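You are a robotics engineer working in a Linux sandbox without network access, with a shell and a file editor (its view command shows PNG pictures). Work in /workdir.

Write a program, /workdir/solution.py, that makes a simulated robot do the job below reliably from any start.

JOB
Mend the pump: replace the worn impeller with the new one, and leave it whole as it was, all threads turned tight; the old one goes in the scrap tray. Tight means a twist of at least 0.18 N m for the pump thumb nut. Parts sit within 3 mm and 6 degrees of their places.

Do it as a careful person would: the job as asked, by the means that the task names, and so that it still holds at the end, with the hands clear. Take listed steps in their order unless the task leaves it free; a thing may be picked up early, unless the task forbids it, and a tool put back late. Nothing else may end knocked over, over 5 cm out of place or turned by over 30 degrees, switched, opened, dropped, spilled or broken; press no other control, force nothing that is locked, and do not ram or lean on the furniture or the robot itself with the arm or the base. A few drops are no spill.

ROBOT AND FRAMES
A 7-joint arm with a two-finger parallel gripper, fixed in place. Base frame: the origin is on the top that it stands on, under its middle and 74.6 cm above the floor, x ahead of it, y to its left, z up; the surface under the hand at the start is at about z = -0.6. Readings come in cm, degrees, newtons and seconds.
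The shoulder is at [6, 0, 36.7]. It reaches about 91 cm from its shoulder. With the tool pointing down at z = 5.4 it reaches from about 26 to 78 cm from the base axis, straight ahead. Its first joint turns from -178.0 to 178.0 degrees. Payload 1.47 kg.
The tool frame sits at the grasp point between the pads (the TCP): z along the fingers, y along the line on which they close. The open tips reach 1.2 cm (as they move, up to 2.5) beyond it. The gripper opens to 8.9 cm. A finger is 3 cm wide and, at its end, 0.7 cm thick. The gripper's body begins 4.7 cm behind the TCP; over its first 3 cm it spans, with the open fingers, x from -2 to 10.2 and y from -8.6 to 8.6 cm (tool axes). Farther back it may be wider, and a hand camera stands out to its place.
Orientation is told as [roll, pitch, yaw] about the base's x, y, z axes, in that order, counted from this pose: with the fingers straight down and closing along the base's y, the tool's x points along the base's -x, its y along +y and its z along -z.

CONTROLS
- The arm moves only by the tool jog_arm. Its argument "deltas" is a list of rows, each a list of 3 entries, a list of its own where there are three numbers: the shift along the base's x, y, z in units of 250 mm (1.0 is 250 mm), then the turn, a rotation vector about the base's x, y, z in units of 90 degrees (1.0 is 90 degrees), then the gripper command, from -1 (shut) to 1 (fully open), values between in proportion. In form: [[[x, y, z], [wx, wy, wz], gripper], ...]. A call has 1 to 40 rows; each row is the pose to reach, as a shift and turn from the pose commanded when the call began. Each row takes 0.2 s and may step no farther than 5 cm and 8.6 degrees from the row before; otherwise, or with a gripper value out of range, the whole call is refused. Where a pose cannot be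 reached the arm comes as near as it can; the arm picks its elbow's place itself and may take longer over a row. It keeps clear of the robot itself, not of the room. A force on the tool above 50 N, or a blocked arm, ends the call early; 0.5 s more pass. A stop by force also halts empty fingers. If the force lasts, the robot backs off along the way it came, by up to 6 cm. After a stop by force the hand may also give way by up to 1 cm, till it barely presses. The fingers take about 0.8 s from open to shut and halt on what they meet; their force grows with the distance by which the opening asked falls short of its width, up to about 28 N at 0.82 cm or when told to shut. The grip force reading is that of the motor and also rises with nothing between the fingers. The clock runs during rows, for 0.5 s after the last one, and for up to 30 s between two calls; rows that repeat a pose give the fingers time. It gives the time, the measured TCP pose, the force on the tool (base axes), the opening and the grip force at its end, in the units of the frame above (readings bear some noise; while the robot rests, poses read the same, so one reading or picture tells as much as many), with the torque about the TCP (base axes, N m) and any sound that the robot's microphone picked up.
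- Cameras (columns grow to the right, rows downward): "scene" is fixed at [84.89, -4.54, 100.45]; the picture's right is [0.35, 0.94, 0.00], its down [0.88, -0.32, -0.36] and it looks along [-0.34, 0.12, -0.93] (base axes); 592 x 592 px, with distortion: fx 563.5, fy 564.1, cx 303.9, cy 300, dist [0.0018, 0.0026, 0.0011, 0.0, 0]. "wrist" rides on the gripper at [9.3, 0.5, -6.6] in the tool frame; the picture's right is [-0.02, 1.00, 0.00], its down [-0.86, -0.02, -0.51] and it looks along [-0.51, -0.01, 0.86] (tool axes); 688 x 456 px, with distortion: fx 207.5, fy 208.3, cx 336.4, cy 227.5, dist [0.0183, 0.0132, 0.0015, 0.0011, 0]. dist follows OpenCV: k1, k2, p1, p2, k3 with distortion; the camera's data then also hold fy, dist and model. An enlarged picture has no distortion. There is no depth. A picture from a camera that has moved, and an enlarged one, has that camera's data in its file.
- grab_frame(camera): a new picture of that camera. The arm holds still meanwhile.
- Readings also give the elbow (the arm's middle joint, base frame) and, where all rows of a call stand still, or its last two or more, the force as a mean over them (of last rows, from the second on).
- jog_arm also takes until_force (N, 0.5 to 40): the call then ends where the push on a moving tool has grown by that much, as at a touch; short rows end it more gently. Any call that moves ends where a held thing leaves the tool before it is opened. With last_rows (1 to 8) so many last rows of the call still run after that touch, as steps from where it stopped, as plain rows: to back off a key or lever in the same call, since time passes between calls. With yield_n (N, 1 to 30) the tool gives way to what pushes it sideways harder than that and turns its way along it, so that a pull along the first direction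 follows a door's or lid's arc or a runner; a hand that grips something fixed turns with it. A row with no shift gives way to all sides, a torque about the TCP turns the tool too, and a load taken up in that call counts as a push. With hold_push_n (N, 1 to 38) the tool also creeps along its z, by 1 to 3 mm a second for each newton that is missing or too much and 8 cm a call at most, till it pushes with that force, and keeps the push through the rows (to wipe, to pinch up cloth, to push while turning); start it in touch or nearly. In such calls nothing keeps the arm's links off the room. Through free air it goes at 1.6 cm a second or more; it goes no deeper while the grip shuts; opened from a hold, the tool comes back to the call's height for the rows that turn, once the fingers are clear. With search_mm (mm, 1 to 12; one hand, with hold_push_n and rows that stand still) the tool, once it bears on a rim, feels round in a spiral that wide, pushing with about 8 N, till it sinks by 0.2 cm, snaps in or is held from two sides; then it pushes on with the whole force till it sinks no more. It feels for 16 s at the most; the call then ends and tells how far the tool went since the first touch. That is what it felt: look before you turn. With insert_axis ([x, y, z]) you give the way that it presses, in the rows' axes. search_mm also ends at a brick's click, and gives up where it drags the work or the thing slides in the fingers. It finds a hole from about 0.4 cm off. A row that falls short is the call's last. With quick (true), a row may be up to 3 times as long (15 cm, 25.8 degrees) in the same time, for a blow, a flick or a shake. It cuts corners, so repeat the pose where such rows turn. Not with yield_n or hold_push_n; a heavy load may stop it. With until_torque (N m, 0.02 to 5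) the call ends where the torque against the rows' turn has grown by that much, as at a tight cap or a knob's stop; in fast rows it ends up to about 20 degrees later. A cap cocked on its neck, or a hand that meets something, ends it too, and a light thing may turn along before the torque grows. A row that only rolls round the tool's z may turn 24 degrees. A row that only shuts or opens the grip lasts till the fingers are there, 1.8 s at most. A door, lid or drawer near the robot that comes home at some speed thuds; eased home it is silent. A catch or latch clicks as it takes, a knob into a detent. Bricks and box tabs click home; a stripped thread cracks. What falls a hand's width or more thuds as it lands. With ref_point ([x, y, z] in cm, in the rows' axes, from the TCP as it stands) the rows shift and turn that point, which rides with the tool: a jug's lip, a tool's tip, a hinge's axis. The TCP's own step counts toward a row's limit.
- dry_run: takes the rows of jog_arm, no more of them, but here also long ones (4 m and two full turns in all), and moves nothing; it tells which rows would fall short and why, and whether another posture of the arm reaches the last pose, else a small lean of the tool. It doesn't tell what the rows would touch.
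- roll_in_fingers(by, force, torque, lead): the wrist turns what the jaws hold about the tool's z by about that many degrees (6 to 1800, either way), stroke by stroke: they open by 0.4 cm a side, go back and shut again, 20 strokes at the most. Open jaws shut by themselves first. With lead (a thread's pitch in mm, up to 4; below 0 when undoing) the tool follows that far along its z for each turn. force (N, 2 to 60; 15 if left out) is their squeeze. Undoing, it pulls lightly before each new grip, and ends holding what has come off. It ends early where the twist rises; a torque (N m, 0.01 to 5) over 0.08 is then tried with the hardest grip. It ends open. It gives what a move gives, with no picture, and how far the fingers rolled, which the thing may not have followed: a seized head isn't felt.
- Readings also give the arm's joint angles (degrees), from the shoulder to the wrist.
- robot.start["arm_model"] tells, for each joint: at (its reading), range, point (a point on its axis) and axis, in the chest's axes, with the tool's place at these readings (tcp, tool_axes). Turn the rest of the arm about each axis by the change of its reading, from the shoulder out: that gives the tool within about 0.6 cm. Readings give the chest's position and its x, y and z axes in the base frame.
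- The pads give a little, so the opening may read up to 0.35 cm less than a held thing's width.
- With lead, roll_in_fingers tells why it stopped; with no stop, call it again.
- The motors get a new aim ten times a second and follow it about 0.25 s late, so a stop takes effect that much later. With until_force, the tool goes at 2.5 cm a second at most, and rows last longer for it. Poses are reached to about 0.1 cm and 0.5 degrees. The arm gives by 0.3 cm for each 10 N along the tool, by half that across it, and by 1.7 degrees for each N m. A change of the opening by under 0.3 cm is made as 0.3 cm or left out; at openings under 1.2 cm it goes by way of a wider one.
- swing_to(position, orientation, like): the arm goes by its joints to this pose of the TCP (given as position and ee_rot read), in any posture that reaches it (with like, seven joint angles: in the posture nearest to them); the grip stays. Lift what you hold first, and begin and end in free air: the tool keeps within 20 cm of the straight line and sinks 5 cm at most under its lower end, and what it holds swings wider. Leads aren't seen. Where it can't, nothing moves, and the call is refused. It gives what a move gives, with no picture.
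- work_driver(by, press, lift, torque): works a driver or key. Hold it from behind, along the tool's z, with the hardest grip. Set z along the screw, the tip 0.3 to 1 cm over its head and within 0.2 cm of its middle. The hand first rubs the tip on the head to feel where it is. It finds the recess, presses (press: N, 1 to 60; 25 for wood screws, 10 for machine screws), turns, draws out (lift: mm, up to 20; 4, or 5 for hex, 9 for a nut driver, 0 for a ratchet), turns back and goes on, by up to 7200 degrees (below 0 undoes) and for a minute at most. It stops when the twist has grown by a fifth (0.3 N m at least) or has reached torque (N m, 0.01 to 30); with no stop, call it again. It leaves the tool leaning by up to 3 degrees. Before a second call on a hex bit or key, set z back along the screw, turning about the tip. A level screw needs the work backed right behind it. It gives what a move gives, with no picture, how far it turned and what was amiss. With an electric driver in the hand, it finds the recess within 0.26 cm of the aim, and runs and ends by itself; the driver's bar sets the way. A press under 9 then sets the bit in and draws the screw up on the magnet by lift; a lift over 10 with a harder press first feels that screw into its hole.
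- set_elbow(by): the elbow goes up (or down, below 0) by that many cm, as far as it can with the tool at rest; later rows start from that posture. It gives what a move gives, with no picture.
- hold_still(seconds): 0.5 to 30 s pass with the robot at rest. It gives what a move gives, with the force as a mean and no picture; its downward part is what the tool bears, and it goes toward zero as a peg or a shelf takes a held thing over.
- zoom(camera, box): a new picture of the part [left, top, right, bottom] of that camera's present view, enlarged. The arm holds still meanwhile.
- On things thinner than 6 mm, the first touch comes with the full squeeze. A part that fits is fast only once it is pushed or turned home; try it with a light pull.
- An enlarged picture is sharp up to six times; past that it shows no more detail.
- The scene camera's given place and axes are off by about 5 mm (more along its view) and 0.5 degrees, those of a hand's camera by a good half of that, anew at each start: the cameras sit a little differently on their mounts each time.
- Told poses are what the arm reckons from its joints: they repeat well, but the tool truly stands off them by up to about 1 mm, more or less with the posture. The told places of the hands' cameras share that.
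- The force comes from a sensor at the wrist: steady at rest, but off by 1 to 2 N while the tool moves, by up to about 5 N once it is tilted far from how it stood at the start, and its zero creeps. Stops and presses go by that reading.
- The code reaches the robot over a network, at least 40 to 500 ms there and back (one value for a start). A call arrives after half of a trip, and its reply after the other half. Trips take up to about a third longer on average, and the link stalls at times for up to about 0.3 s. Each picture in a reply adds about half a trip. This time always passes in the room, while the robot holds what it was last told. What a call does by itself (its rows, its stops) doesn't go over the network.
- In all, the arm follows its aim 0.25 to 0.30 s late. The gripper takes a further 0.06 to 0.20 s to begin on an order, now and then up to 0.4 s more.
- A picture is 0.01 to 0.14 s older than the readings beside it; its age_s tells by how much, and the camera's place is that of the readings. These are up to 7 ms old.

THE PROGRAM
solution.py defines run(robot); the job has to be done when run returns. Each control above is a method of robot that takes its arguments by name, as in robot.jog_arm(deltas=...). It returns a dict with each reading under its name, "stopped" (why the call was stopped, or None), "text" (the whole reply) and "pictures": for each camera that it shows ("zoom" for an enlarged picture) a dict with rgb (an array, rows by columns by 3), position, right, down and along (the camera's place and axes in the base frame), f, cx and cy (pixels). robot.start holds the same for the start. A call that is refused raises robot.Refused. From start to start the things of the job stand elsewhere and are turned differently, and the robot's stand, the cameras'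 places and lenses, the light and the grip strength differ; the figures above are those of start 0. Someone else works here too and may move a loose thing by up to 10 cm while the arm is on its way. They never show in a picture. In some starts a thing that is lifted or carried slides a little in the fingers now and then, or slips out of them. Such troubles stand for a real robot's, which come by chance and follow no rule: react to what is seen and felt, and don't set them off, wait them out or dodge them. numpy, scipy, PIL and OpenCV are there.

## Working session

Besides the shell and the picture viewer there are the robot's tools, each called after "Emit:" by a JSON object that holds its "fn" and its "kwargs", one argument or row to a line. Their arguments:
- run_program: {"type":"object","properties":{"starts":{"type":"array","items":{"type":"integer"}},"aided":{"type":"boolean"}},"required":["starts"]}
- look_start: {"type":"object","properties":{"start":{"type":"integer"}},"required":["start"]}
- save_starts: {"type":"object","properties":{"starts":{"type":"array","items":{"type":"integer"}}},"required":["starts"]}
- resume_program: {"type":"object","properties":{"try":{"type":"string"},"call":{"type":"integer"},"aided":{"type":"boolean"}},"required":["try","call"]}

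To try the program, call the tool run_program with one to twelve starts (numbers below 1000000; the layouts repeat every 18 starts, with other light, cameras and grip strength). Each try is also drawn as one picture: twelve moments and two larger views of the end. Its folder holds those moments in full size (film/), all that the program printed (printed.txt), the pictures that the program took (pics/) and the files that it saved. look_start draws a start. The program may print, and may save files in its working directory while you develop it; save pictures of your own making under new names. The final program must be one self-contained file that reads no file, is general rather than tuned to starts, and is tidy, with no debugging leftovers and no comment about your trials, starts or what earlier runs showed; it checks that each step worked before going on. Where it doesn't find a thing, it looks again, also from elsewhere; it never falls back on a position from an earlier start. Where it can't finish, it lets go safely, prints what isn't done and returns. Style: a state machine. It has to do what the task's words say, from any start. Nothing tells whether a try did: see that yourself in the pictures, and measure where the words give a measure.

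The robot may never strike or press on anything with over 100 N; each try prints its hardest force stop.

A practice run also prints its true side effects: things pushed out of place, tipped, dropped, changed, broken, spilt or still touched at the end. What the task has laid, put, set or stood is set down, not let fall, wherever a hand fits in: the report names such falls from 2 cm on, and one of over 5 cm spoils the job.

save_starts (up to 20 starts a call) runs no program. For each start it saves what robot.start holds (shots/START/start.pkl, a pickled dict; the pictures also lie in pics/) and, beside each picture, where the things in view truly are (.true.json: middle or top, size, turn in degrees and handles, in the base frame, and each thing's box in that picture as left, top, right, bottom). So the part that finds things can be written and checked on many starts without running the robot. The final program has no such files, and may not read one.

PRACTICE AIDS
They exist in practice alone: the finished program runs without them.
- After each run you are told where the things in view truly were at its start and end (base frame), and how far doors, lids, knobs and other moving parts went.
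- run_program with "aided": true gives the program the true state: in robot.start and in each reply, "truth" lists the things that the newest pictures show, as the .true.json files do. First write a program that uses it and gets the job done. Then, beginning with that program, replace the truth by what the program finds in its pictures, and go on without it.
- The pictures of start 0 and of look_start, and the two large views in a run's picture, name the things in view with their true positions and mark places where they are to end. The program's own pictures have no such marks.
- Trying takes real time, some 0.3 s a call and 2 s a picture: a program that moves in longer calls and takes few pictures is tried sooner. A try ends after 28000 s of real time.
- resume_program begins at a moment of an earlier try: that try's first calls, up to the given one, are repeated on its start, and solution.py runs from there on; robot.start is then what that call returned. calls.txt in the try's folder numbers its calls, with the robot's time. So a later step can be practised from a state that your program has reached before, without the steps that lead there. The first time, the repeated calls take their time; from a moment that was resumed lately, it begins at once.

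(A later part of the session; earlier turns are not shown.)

View /workdir/tmp/m_scene_0.png

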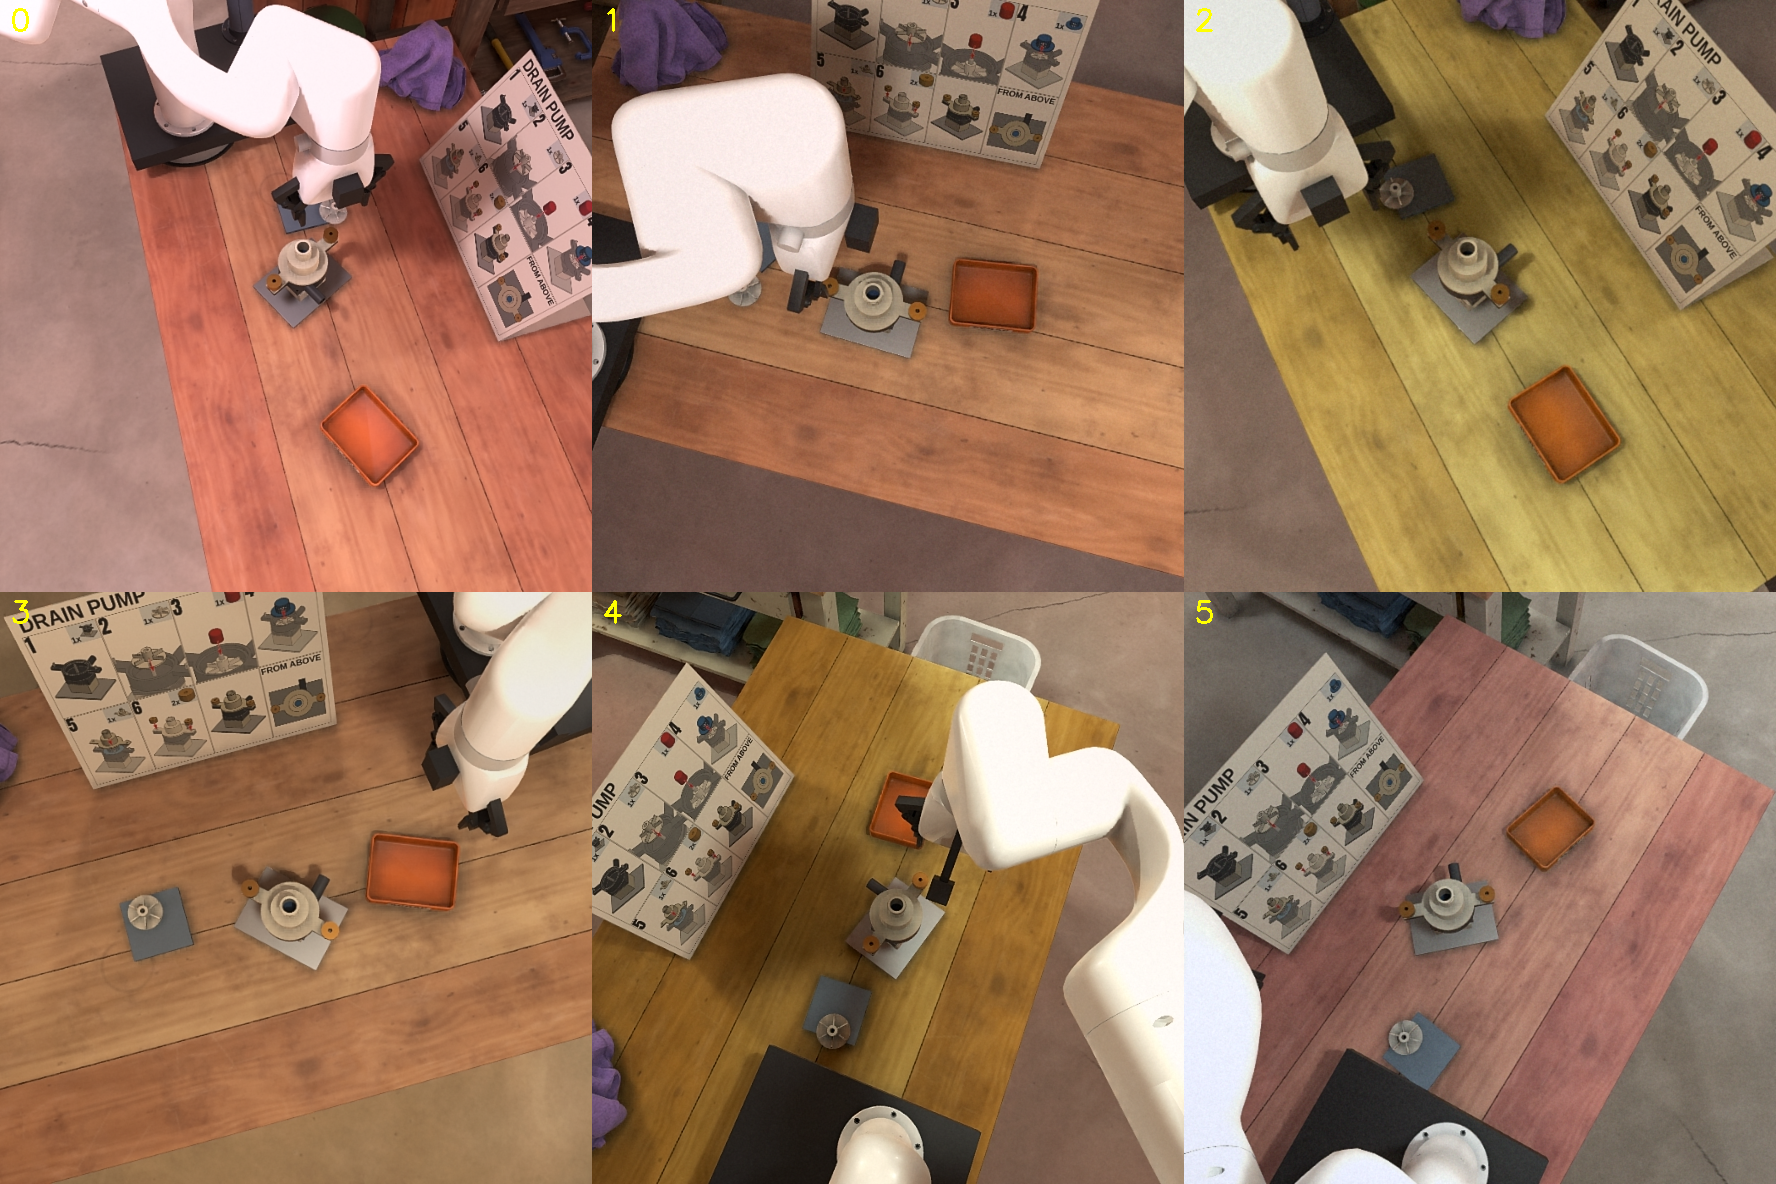

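View /workdir/tmp/m_scene_6.png

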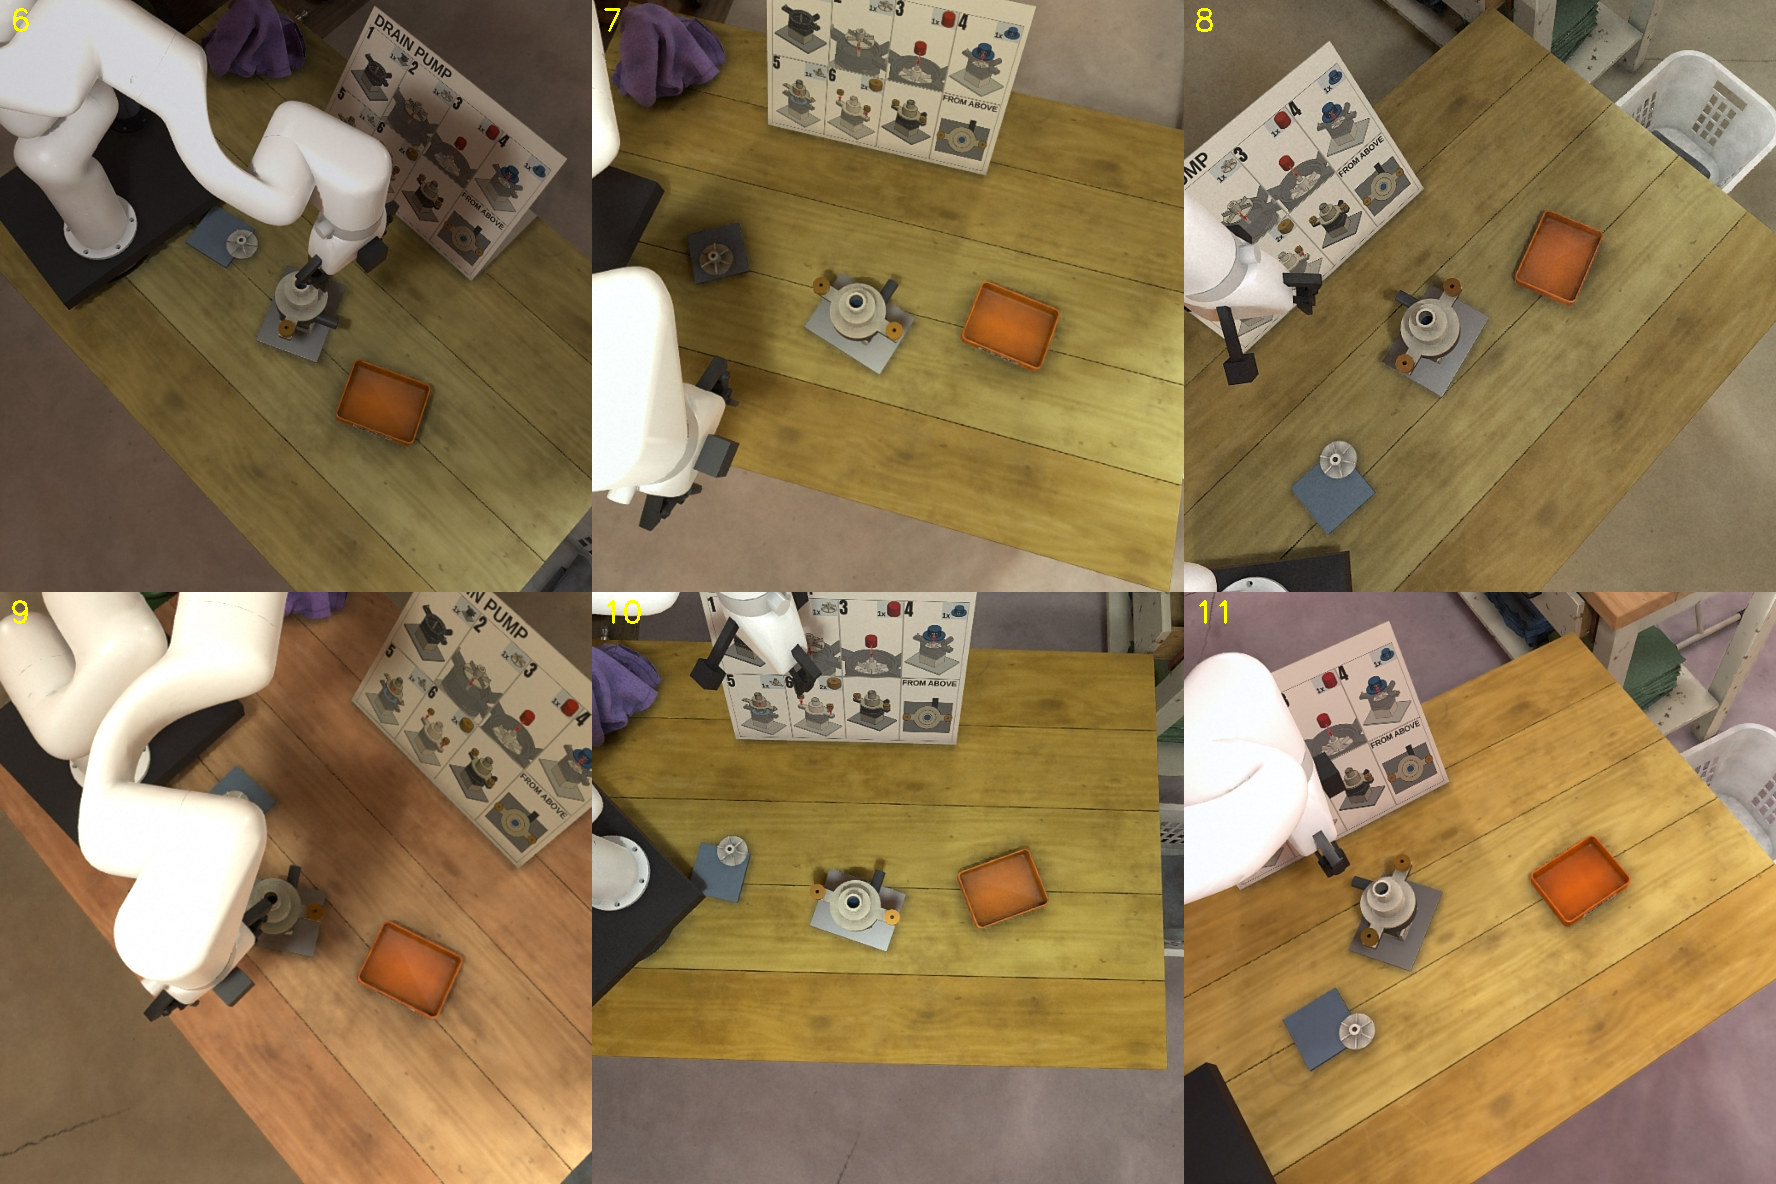

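View /workdir/tmp/m_scene_12.png

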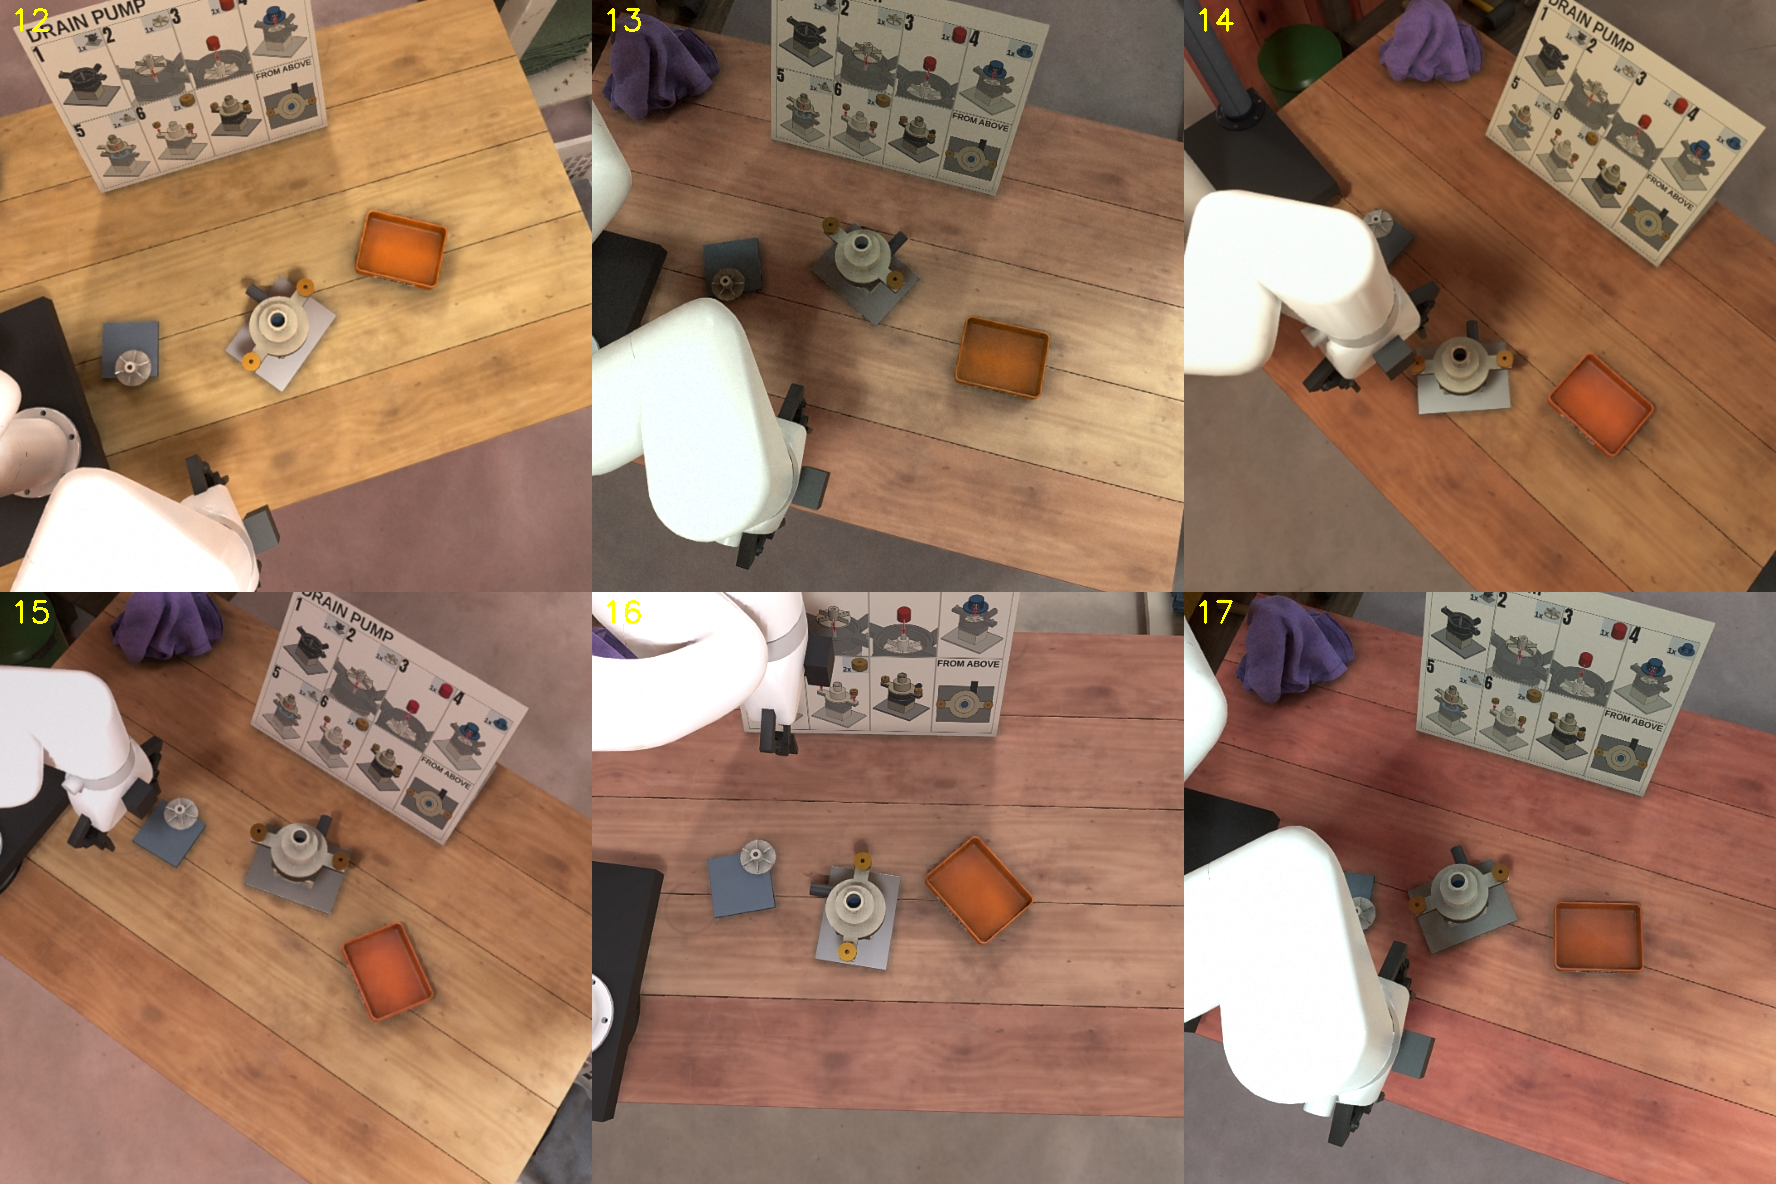

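```bash
cd /workdir; python3 - <<'E'
import json,glob,pickle,numpy as np
for s in range(20):
    d=pickle.load(open(f'/workdir/shots/{s}/start.pkl','rb'))
    w=d['pictures']['wrist']
    print('==',s,d['position'],d['joint angles'],[ (p['rgb'].shape[:2],p['f']) for p in d['pictures'].values()], 'wc',np.round(w['position']-d['position'],1),np.round(w['along'],2))
    T={}
    for c in ['scene','wrist']:
      try: t=json.load(open(f'/workdir/shots/{s}/pics/000_{c}.true.json'))
      except: continue
      for x in t['things']: T[x['name']]=x
    print('   ','; '.join(f"{n} {x.get('centre')} y{x.get('yaw')}"+(f" t{x.get('tilt')}" if x.get('tilt') else '')+(f" s{x['size'][0]}" if n=='pump cover' else '') for n,x in T.items() if n not in('pump thumb nut','drainer scrap','lint strainer','drain pump')))
E
```

```text
== 0 [46.07, 13.88, 29.51] [106.3, -39.1, -75.5, 126.8, -40.5, 70.3, -129.4] [((592, 592), 563.5), ((456, 688), 207.5)] wc [-9.2  0.5  6.7] [ 0.51 -0.01 -0.86]
    new impeller [31.9, 21.7, 1.0] y-60.0 t12; pump cover [44.3, 10.3, 11.7] y-68.0 s15.8; spare part board [29.0, 15.9, -0.2] y-4.0; scrap tray [75.7, 10.9, 0.9] y22.0; pump leaflet [48.0, 51.5, 12.7] y-4.0
== 1 [43.56, 19.07, 35.9] [69.0, -13.6, -38.7, 122.7, -9.1, 68.2, -145.6] [((592, 592), 593.3), ((456, 688), 303.8)] wc [-8.7  0.3  6.4] [ 0.53  0.01 -0.85]
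    
== 2 [40.25, 4.0, 33.32] [81.1, -54.3, -56.4, 136.3, -43.0, 83.6, -134.3] [((592, 592), 624.5), ((456, 688), 244.1)] wc [-9.4  0.6  6.9] [ 0.56  0.01 -0.83]
    new impeller [23.2, 16.3, 1.6] y52.0; pump cover [43.8, 18.8, 12.0] y13.0 s15.7; spare part board [23.4, 20.2, 0.2] y-7.0
== 3 [28.6, 26.26, 27.8] [41.4, -20.7, 7.6, 145.9, 3.3, 54.7, -133.5] [((592, 592), 638.5), ((456, 688), 211.5)] wc [-9.   0.   6.9] [ 0.51 -0.01 -0.86]
    new impeller [73.4, 21.2, 1.0] y-105.0; pump cover [52.1, 30.7, 11.1] y130.0 s15.2; scrap tray [31.3, 31.2, 0.7] y152.0
== 4 [46.06, 4.49, 32.89] [87.8, -42.4, -66.6, 127.2, -39.5, 76.5, -140.9] [((592, 592), 528.3), ((456, 688), 279.5)] wc [-8.6 -0.   6.8] [ 0.46 -0.01 -0.89]
    new impeller [19.3, 14.2, 1.0] y18.0; pump cover [40.8, 10.7, 11.7] y-16.0 s16.0; scrap tray [63.6, 17.3, 0.7] y4.0; spare part board [22.9, 15.0, -0.4] y4.0
== 5 [17.41, 34.11, 34.32] [64.2, -22.0, 6.5, 135.9, 2.7, 66.1, -110.9] [((592, 592), 542.9), ((456, 688), 210.6)] wc [-8.8  0.2  6.9] [ 0.55 -0.01 -0.84]
    new impeller [18.9, 15.8, 1.4] y-77.0; pump cover [41.3, 19.1, 11.7] y-51.0 s15.6; pump leaflet [43.6, 49.3, 12.8] y-6.0; spare part board [18.1, 12.3, -0.1] y-10.0; purple t-shirt [-6.0, 51.9, 2.8] yNone
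== 6 [44.34, 21.92, 31.99] [25.1, -4.9, 4.5, 123.6, 0.3, 61.1, -150.5] [((592, 592), 770.6), ((456, 688), 211.4)] wc [-9.1  0.   6.5] [ 0.59 -0.06 -0.8 ]
    new impeller [20.4, 19.0, 1.2] y100.0; pump cover [37.8, 19.0, 11.7] y-60.0 s15.8; scrap tray [59.6, 19.2, 0.9] y30.0; pump leaflet [31.2, 54.8, 12.6] y5.0; spare part board [16.2, 17.0, -0.2] y17.0
== 7 [44.83, -11.53, 32.56] [-105.0, -53.2, 67.9, 126.0, 48.3, 83.7, 123.9] [((592, 592), 591.8), ((456, 688), 223.6)] wc [-8.9  0.6  6.9] [ 0.44 -0.05 -0.89]
    new impeller [24.7, 14.8, 1.4] y117.0; pump cover [52.3, 12.9, 11.7] y-12.0 s15.5
== 8 [45.04, -10.72, 29.2] [-104.2, -53.9, 71.9, 129.4, 51.4, 79.6, 124.0] [((592, 592), 606.1), ((456, 688), 233.5)] wc [-8.5  0.3  6.6] [ 0.53  0.02 -0.84]
    new impeller [27.2, -10.9, 1.7] y-109.0; pump cover [44.7, -28.4, 12.2] y-37.0 s15.8; pump leaflet [67.1, -6.7, 13.2] y-52.0; spare part board [22.6, -9.5, 0.3] y-55.0
== 9 [45.41, -9.16, 29.73] [-102.0, -54.4, 71.1, 129.0, 51.3, 80.7, 126.1] [((592, 592), 613.7), ((456, 688), 205.7)] wc [-8.5 -0.2  6.6] [ 0.49  0.01 -0.87]
    new impeller [22.2, 10.2, 1.4] y42.0; pump cover [41.0, 2.0, 11.4] y34.0 s15.0; scrap tray [62.6, 11.0, 1.2] y18.0; spare part board [21.9, 11.0, 0.1] y2.0
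== 10 [46.08, -4.69, 32.92] [-93.3, -50.6, 67.3, 126.2, 46.1, 82.3, 135.3] [((592, 592), 559.3), ((456, 688), 249.5)] wc [-8.2 -0.4  6.4] [ 0.54  0.05 -0.84]
    new impeller [22.1, -8.1, 1.1] y-121.0; pump cover [30.7, -32.4, 11.1] y-64.0 s15.1; pump leaflet [58.9, -1.3, 12.5] y-47.0; spare part board [17.5, -9.2, -0.4] y-58.0
== 11 [43.11, 31.54, 30.22] [32.7, 4.7, 7.9, 115.6, -0.8, 59.7, -139.1] [((592, 592), 604.9), ((456, 688), 242.6)] wc [-8.6 -0.3  6.8] [ 0.47  0.06 -0.88]
    new impeller [32.4, 15.6, 1.7] y178.0; pump cover [47.2, 28.0, 11.7] y36.0 s15.1; pump leaflet [49.4, 56.8, 13.2] y-4.0; spare part board [28.2, 19.2, 0.3] y-1.0
== 12 [31.55, -17.72, 30.51] [-51.1, -31.6, 14.8, 148.7, 8.7, 62.3, 137.5] [((592, 592), 592.0), ((456, 688), 210.8)] wc [-9.4  0.6  7. ] [ 0.51 -0.   -0.86]
    new impeller [20.4, 7.8, 1.0] y-123.0; pump cover [45.2, 3.8, 11.6] y32.0 s16.0; spare part board [20.9, 10.9, -0.5] y-20.0
== 13 [46.05, -4.62, 31.99] [-93.2, -50.6, 68.3, 127.3, 46.6, 81.0, 135.2] [((592, 592), 594.2), ((456, 688), 268.2)] wc [-9.2  0.   7.1] [ 0.52  0.04 -0.86]
    new impeller [22.7, 20.5, 1.1] y-44.0; pump cover [44.5, 28.5, 11.4] y-27.0 s15.4
== 14 [50.15, 8.19, 32.05] [107.7, -50.6, -76.0, 118.1, -49.2, 82.2, -132.0] [((592, 592), 596.2), ((456, 688), 240.4)] wc [-8.6  0.4  6.4] [ 0.54  0.02 -0.84]
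    new impeller [19.9, 23.9, 1.5] y123.0; pump cover [52.1, 17.3, 11.7] y53.0 s15.4; scrap tray [70.3, 31.2, 1.2] y6.0; spare part board [22.4, 22.2, 0.0] y12.0
== 15 [34.88, 14.21, 35.63] [57.2, -34.0, -25.5, 139.7, -14.7, 72.2, -139.8] [((592, 592), 778.3), ((456, 688), 250.9)] wc [-8.3 -0.2  6.4] [ 0.59  0.   -0.81]
    new impeller [28.4, 27.5, 1.6] y135.0; pump cover [51.2, 31.0, 12.4] y15.0 s16.2; spare part board [28.7, 23.4, 0.1] y3.0
== 16 [33.85, 38.03, 32.07] [47.8, 0.8, 6.1, 117.1, -0.1, 62.1, -126.1] [((592, 592), 625.9), ((456, 688), 227.0)] wc [-8.4  0.5  6.5] [ 0.44 -0.01 -0.9 ]
    new impeller [25.4, 27.6, 0.9] y-78.0; pump cover [42.6, 20.2, 10.9] y89.0 s15.1; pump leaflet [39.1, 60.6, 12.3] y6.0; spare part board [23.4, 23.1, -0.5] y18.0; scrap tray [60.7, 26.6, 0.6] y-42.0
== 17 [45.97, -5.81, 37.43] [-95.0, -49.1, 63.0, 120.6, 42.4, 87.8, 135.1] [((592, 592), 598.5), ((456, 688), 225.2)] wc [-9.2 -0.5  6.7] [ 0.52 -0.   -0.86]
    new impeller [29.2, 11.4, 1.5] y-22.0; pump cover [45.2, 17.5, 11.7] y38.0 s15.3
== 18 [43.66, 30.77, 30.59] [30.4, 4.4, 9.1, 115.4, -0.8, 60.3, -140.2] [((592, 592), 672.8), ((456, 688), 209.2)] wc [-9.3 -0.   6.8] [ 0.52  0.02 -0.86]
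    new impeller [31.9, 21.7, 1.0] y-60.0 t12; pump cover [44.3, 10.3, 11.7] y-68.0 s15.8; pump leaflet [48.0, 51.5, 12.7] y-4.0; spare part board [29.0, 15.9, -0.2] y-4.0
== 19 [21.99, 39.66, 30.53] [62.1, -6.6, 5.7, 127.9, 0.8, 58.7, -112.5] [((592, 592), 578.7), ((456, 688), 212.8)] wc [-8.8 -0.1  6.8] [ 0.49  0.04 -0.87]
    
```

```bash
cd /workdir; mkdir -p dev; cat > dev/base.py <<'E'
import numpy as np, cv2, pickle
from scipy.spatial.transform import Rotation as Rot
R0=np.diag([-1.,1.,-1.])
def rot_of(r): return Rot.from_euler('xyz',r['ee_rot'],degrees=True)
class Arm:
    def __init__(s,robot):
        s.r=robot; s.last=robot.start; s.g=1.0; s.n=0
        s.truth={}
        s.note(robot.start)
    def note(s,r):
        if 'position' in r: s.last=r
        if r.get('truth'):
            s.rawtruth=r['truth']
        return r
    @property
    def p(s): return np.array(s.last['position'],float)
    @property
    def yaw(s): return s.last['ee_rot'][2]
    def show(s,tag,r=None):
        r=r or s.last
        print(tag,'|',r['text'].replace('\n','; ').split('; elbow')[0], '|', [l for l in r['text'].split('\n') if not any(l.startswith(k) for k in ('time','position','ee_rot','wrist_force:','ft_torque','gripper_width','grip_force','joint a','elbow','chest'))])
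    def cmd(s,w): return float(np.clip(w/8.9*2-1,-1,1))
    def go(s,p=None,yaw=None,rpy=None,w=None,step=4.0,hold=0,**kw):
        if w is not None: s.g=s.cmd(w)
        d=np.zeros(3) if p is None else np.array(p,float)-s.p
        if rpy is None: rpy=[0,0,s.yaw if yaw is None else yaw]
        rv=(Rot.from_euler('xyz',rpy,degrees=True)*rot_of(s.last).inv()).as_rotvec(degrees=True)
        n=int(max(1,np.ceil(np.linalg.norm(d)/step),np.ceil(np.linalg.norm(rv)/8)))
        n=min(n,40-hold)
        rows=[[list(d*i/n/25),list(rv*i/n/90),s.g] for i in list(range(1,n+1))+[n]*hold]
        return s.note(s.r.jog_arm(deltas=rows,**kw))
    def rel(s,d,turn=0,n=None,hold=0,**kw):
        d=np.array(d,float); rv=np.array([0,0,turn],float)
        n=n or int(max(1,np.ceil(np.linalg.norm(d)/4),np.ceil(abs(turn)/8)))
        rows=[[list(d*i/n/25),list(rv*i/n/90),s.g] for i in list(range(1,n+1))+[n]*hold]
        return s.note(s.r.jog_arm(deltas=rows,**kw))
    def grip(s,w):
        s.g=s.cmd(w)
        return s.note(s.r.jog_arm(deltas=[[[0,0,0],[0,0,0],s.g]]*2))
    def save(s,tag,r):
        pickle.dump(r,open(f'{tag}.pkl','wb'))
    def snap(s,cam,tag=None):
        r=s.note(s.r.grab_frame(camera=cam))
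        if tag: s.save(tag,r)
        return r['pictures'][cam]
    def zoom_at(s,cam,P,rad,tag=None,pic=None):
        pic=pic or s.snap(cam)
        u,v=project(pic,P); d=(np.array(P)-pic['position'])@pic['along']
        h=rad*pic['f']/d
        H,W=pic['rgb'].shape[:2]
        box=[int(max(0,u-h)),int(max(0,v-h)),int(min(W,u+h)),int(min(H,v+h))]
        r=s.note(s.r.zoom(camera=cam,box=box))
        if tag: s.save(tag,r)
        return r['pictures']['zoom']
def project(pic,P):
    q=np.array(P,float)-pic['position']
    z=q@pic['along']
    return pic['cx']+pic['f']*(q@pic['right'])/z, pic['cy']+pic.get('fy',pic['f'])*(q@pic['down'])/z
def things(r,name):
    t=r['truth']
    if isinstance(t,dict): t=t['things']
    return [x for x in t if x['name']==name]
E
cat > dev/e1.py <<'E'
def run(robot):
    a=Arm(robot)
    print(robot.start['truth'])
    c=np.array(things(robot.start,'pump cover')[0]['centre'])
    r=robot.zoom(camera='scene',box=[20,0,340,200]); print(r['text'], r.keys()); print({k:v for k,v in r['pictures']['zoom'].items() if k!='rgb'})
    robot.zoom(camera='scene',box=[100,10,260,120])
    a.zoom_at('scene',c,10)
    r=a.go([c[0]+2,c[1],c[2]+10],yaw=0); print(r['text'], r['pictures'].keys())
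    a.zoom_at('wrist',c,9)
    r=a.go([c[0]-10*np.cos(np.radians(-58)),c[1]-10*np.sin(np.radians(-58)),c[2]+0],yaw=-58); a.show('side')
    a.zoom_at('wrist',c-[0,0,2],9)
    for n in things(robot.start,'pump thumb nut'):
        a.zoom_at('wrist',n['centre'],3)
E
cat dev/base.py dev/e1.py > solution.py
sed -i 's/    r=a.go(\[c\[0\]-10\*np.cos/    a.go([c[0]-10*np.cos(np.radians(-58)),c[1]-10*np.sin(np.radians(-58)),c[2]+10],yaw=-58)\n&/' solution.py
```

```text
(no output)
```

Emit:
{"fn": "run_program", "kwargs": {
  "starts": [12],
  "aided": true
}}

```text
start 12: the program ran to its end; ended at 6 s after 15 calls; force stops 0; side effects: none; picture: runs/002_start12/film.png
truly, at the start (base frame, cm): drain pump middle [44.8, 4.5, 4.4], turned 32.0 degrees; new impeller middle [20.4, 7.8, 1.0], turned -123.0 degrees; lint strainer middle [45.2, 3.8, 9.6], turned 32.0 degrees; pump cover middle [45.2, 3.8, 11.6], turned 32.0 degrees; pump thumb nut middle [39.3, 0.1, 9.9], turned 32.0 degrees; pump thumb nut middle [51.1, 7.4, 9.9], turned 32.0 degrees; drainer scrap top [69.5, 8.9, -0.5], turned -36.0 degrees; spare part board middle [20.9, 10.9, -0.5], turned -20.0 degrees
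truly, at the end (base frame, cm): drain pump middle [44.8, 4.5, 4.4], turned 32.0 degrees; new impeller middle [20.4, 7.8, 1.0], turned -123.0 degrees; lint strainer middle [45.2, 3.8, 9.6], turned 32.0 degrees; pump cover middle [45.2, 3.8, 11.6], turned 32.0 degrees; pump thumb nut middle [39.3, 0.1, 9.9], turned 32.0 degrees; pump thumb nut middle [51.1, 7.4, 9.9], turned 32.0 degrees; drainer scrap top [69.5, 8.9, -0.5], turned -36.0 degrees; spare part board middle [20.9, 10.9, -0.5], turned -20.0 degrees; scrap tray middle [69.5, 8.9, 0.6], turned -36.0 degrees; pump leaflet middle [47.2, 46.8, 12.4], turned -5.0 degrees
[{'name': 'drain pump', 'centre': [44.8, 4.5, 4.4], 'size': [16.0, 13.4, 10.6], 'yaw': 32.0, 'tilt': 0, 'foot_top_z': [-0.9, 9.7]}, {'name': 'new impeller', 'centre': [20.4, 7.8, 1.0], 'size': [5.9, 5.9, 2.2], 'yaw': -123.0, 'tilt': 0, 'foot_top_z': [-0.1, 2.1]}, {'name': 'lint strainer', 'centre': [45.2, 3.8, 9.6], 'size': [7.8, 7.8, 3.2], 'yaw': 32.0, 'tilt': 0, 'foot_top_z': [8.0, 11.2]}, {'name': 'pump cover', 'centre': [45.2, 3.8, 11.6], 'size': [16.0, 9.1, 6.2], 'yaw': 32.0, 'tilt': 0, 'foot_top_z': [8.5, 14.7]}, {'name': 'pump thumb nut', 'centre': [39.3, 0.1, 9.9], 'size': [2.8, 2.8, 1.8], 'yaw': 32.0, 'tilt': 0, 'foot_top_z': [9.0, 10.8]}, {'name': 'pump thumb nut', 'centre': [51.1, 7.4, 9.9], 'size': [2.8, 2.8, 1.8], 'yaw': 32.0, 'tilt': 0, 'foot_top_z': [9.0, 10.8]}, {'name': 'drainer scrap', 'top': [69.5, 8.9, -0.5], 'size': [13.4, 10.4], 'yaw': -36.0}, {'name': 'spare part board', 'centre': [20.9, 10.9, -0.5], 'size': [9.3, 9.3, 0.8], 'yaw': -20.0, 'tilt': 0, 'foot_top_z': [-0.9, -0.1]}]
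1.84 times; it has an f, cx and cy of its own dict_keys(['stopped', 'text', '1.84 times; it has an f, cx and cy of its own', 'truth', 'pictures'])
{'position': array([43.32, -9.28, 99.18]), 'right': array([ 0.9222, -0.3868,  0.    ]), 'down': array([-0.3794, -0.9046, -0.1942]), 'along': array([ 0.0751,  0.179 , -0.981 ]), 'f': 1091.4, 'cx': 523.5, 'cy': 562.9, 'age_s': 0.028}
time: 2.6
position: [47.2, 3.8, 21.66]
ee_rot: [0.0, 0.1, -0.1]
wrist_force: [0.0, -0.2, 0.0]
ft_torque: [0.01, 0.01, 0.01]
gripper_width: 8.89
grip_force: 0.2
joint angles: [-79.4, -9.3, 84.3, 137.6, 13.3, 44.2, 175.4]
elbow: [10.38, 5.1, 65.68]
joints allow a turn about the tool's z of: [30.0, -360.0]
chest position: [0.02, -0.01, 36.7]
chest axes: [[1.0, 0.0, 0.0], [0.0, 1.0, 0.0], [0.0, 0.0, 1.0]] dict_keys([])
side | time: 5.4; position: [42.42, 9.28, 21.27]; ee_rot: [-0.1, -0.2, -37.5]; wrist_force: [0.1, -0.1, 0.2]; ft_torque: [0.01, 0.02, -0.01]; gripper_width: 8.89; grip_force: 0.0; joint angles: [-90.3, -115.9, 64.4, 137.8, 90.3, 125.6, 175.4] | ['out of reach, approached as far as the arm can: row 1 (row 1: joint 2, 7 at its end (1 is at the shoulder); short by 3.3 cm and 7.0 degrees)', "joints allow a turn about the tool's z of: [0.0, -350.0]"]
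```

```bash
cd /workdir; ls runs/002_start12 runs/002_start12/*/; cat runs/002_start12/calls.txt | cut -c1-200; cat > dev/mont.py <<'E'
import sys,cv2,numpy as np
# mont.py out cols size files...
out=sys.argv[1]; cols=int(sys.argv[2]); S=int(sys.argv[3]); ims=[]
for f in sys.argv[4:]:
    im=cv2.imread(f); k=S/max(im.shape[:2]); im=cv2.resize(im,None,fx=k,fy=k,interpolation=cv2.INTER_AREA if k<1 else cv2.INTER_CUBIC)
    p=f.split('/')
    cv2.putText(im,(p[1][:14]+' ' if len(p)>3 else '')+p[-1][:-4],(4,14),0,0.45,(0,255,255),1); ims.append(im)
h=max(i.shape[0] for i in ims); w=max(i.shape[1] for i in ims)
ims=[cv2.copyMakeBorder(i,0,h-i.shape[0],0,w-i.shape[1],0) for i in ims]
while len(ims)%cols: ims.append(np.zeros_like(ims[0]))
cv2.imwrite(out,np.vstack([np.hstack(ims[i:i+cols]) for i in range(0,len(ims),cols)]))
E
python3 dev/mont.py tmp/a.png 3 640 $(ls runs/002_start12/pics/*zoom*.png | head -6)
```

```text
runs/002_start12:
calls.txt
film
film.png
pics
printed.txt
solution.py

runs/002_start12/film/:
00_0s.png
01_0s.png
02_0s.png
03_0s.png
04_0s.png
05_0s.png
06_5s.png
07_5s.png
08_5s.png
09_5s.png
10_6s.png
11_6s.png

runs/002_start12/pics/:
000_scene.json
000_scene.png
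000_wrist.json
000_wrist.png
001_zoom.json
001_zoom.png
002_zoom.json
002_zoom.png
003_scene.json
003_scene.png
004_zoom.json
004_zoom.png
006_wrist.json
006_wrist.png
007_zoom.json
007_zoom.png
011_wrist.json
011_wrist.png
012_zoom.json
012_zoom.png
013_wrist.json
013_wrist.png
014_zoom.json
014_zoom.png
015_wrist.json
015_wrist.png
016_zoom.json
016_zoom.png
1 0.1 s zoom
2 0.1 s zoom
3 0.2 s grab_frame
4 0.3 s zoom
5 2.6 s jog_arm
6 2.6 s grab_frame
7 2.7 s zoom
8 4.6 s jog_arm
9 5.4 s jog_arm
10 5.5 s grab_frame
11 5.5 s zoom
12 5.6 s grab_frame
13 5.7 s zoom
14 5.8 s grab_frame
15 5.9 s zoom
```

View /workdir/tmp/a.png

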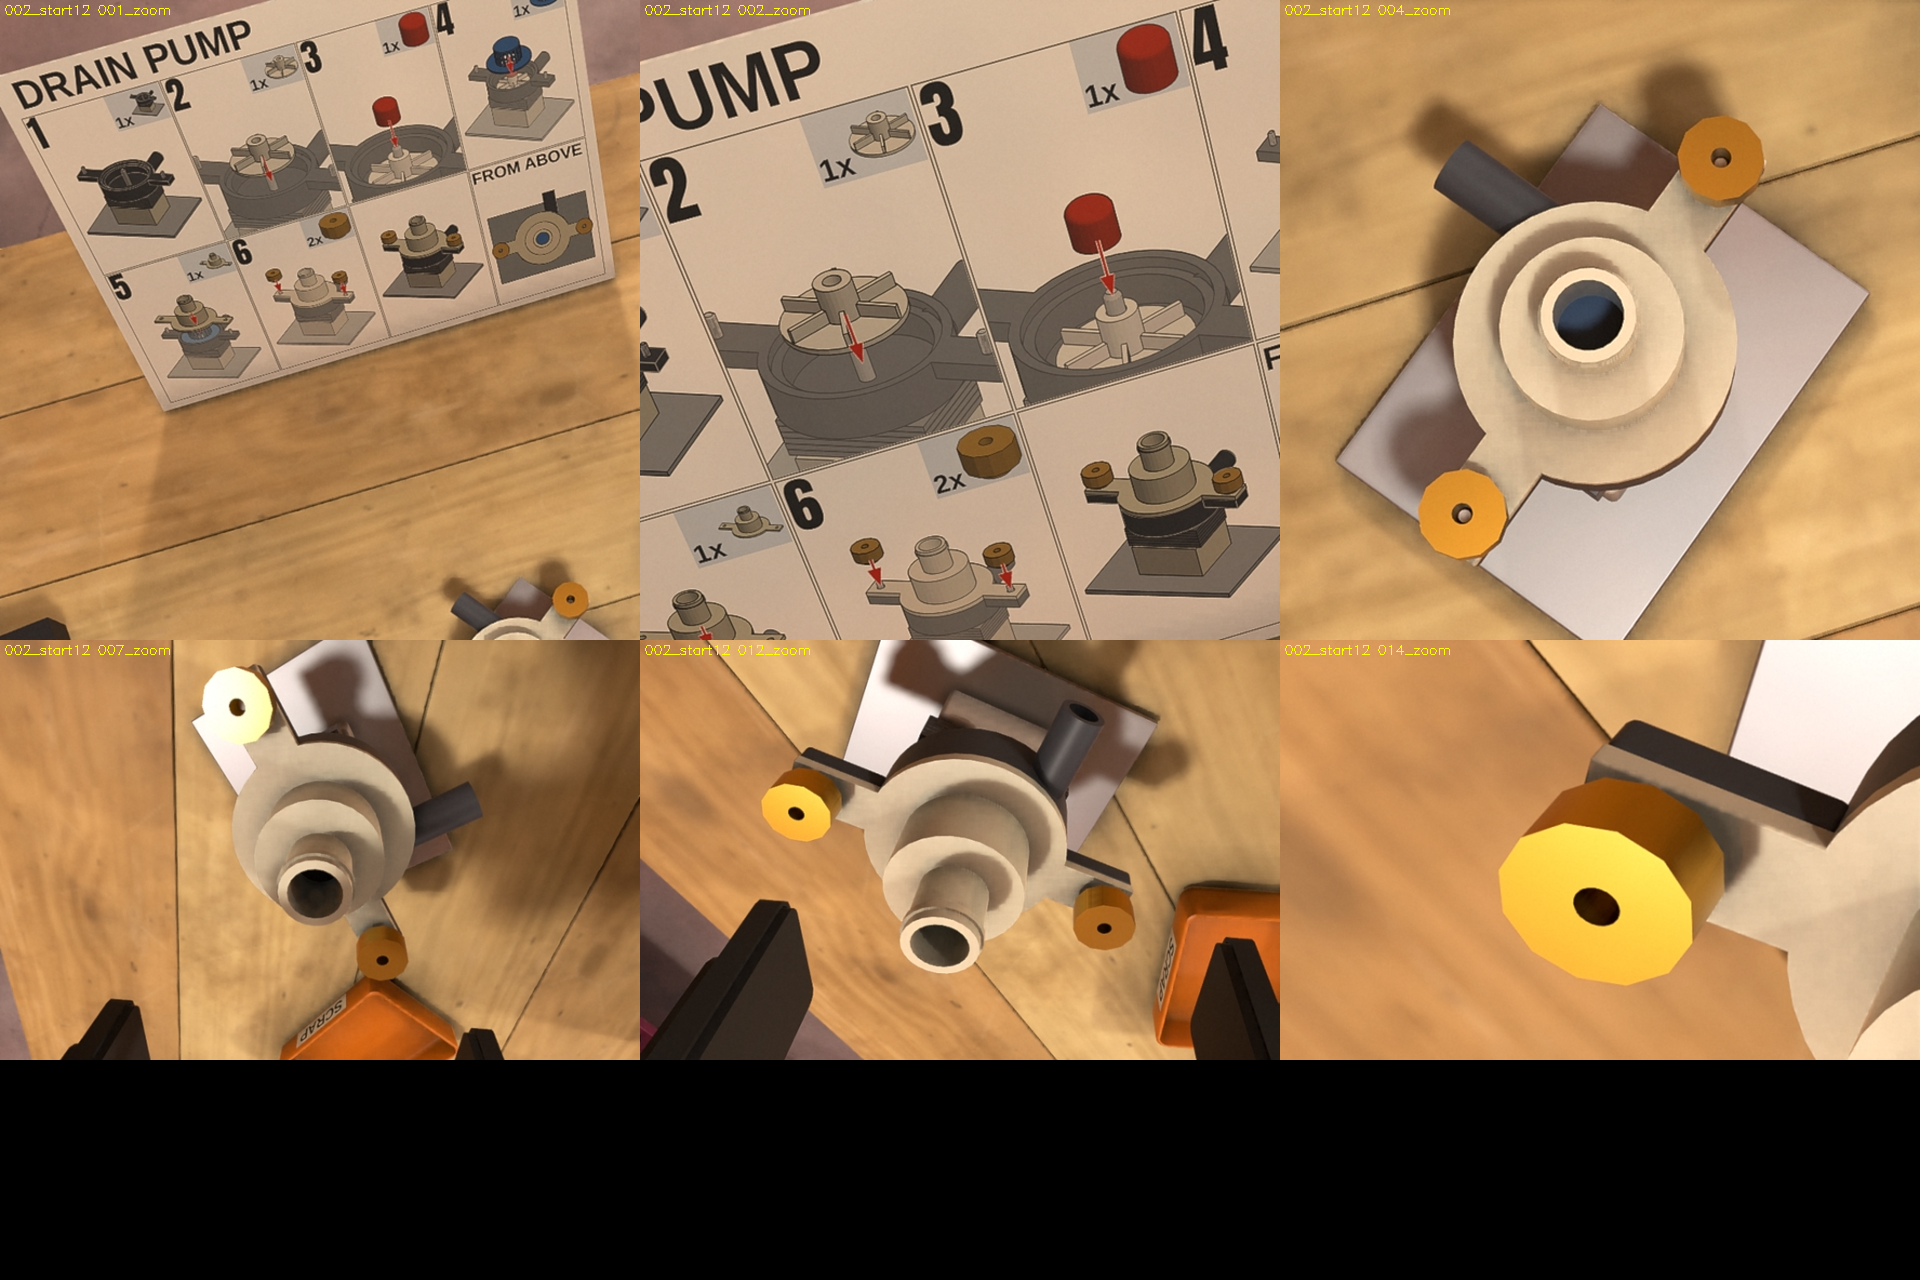

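```bash
cd /workdir; cat >> dev/base.py <<'E'
def tip(w): return 1.2+np.sqrt(5.5**2-(w/2-0.9)**2)-4.204
def azim(p): return np.degrees(np.arctan2(p[1],p[0]-6))
def wrap(a): return (a+180)%360-180
def home(a,p,yaw):
    a.go([a.p[0],a.p[1],40])
    az=azim(p)
    return a.note(a.r.swing_to(position=[float(x) for x in p],orientation=[0,0,float(wrap(yaw))],like=[az,-10,0,120,0,65,float(wrap(az-180-yaw))]))
E
cat > dev/e2.py <<'E'
def run(robot):
    a=Arm(robot)
    cov=things(robot.start,'pump cover')[0]
    c=np.array(cov['centre'])
    nuts=things(robot.start,'pump thumb nut')
    imp=np.array(things(robot.start,'new impeller')[0]['centre'])
    Y=cov['yaw']+180
    home(a,[c[0],c[1],35],Y); a.show('home')
    for yaw in (150,180,210,240):
      for z in (3.5,10,20):
        rows=[[list((np.array([imp[0],imp[1],25])-a.p)/25),[0,0,wrap(yaw-a.yaw)/90],-0.3],[list((np.array([imp[0],imp[1],z])-a.p)/25),[0,0,wrap(yaw-a.yaw)/90],-0.3]]
        print(yaw,z,robot.dry_run(deltas=rows)['text'])
    n=nuts[0]; P=np.array(n['centre']); top=n['foot_top_z'][1]
    a.go([P[0],P[1],top+6],yaw=Y,w=4.0); a.show('above')
    a.snap('wrist')
    a.go([P[0],P[1],top-1.3+tip(2.7)],yaw=Y,until_force=8); a.show('down')
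    a.zoom_at('wrist',P,4)
    a.zoom_at('scene',P,12)
    r=a.note(robot.roll_in_fingers(by=-360,force=20,lead=-2)); a.show('roll')
    r=robot.grab_frame(camera='wrist'); print(things(r,'pump thumb nut'))
    r=a.note(robot.roll_in_fingers(by=-360,force=20,lead=-2)); a.show('roll')
    r=robot.grab_frame(camera='wrist'); print(things(r,'pump thumb nut'))
    r=a.note(robot.roll_in_fingers(by=-720,force=20,lead=-2)); a.show('roll')
    r=robot.grab_frame(camera='wrist'); print(things(r,'pump thumb nut'))
    a.zoom_at('wrist',P,4)
E
cat dev/base.py dev/e2.py > solution.py
```

```text
(no output)
```

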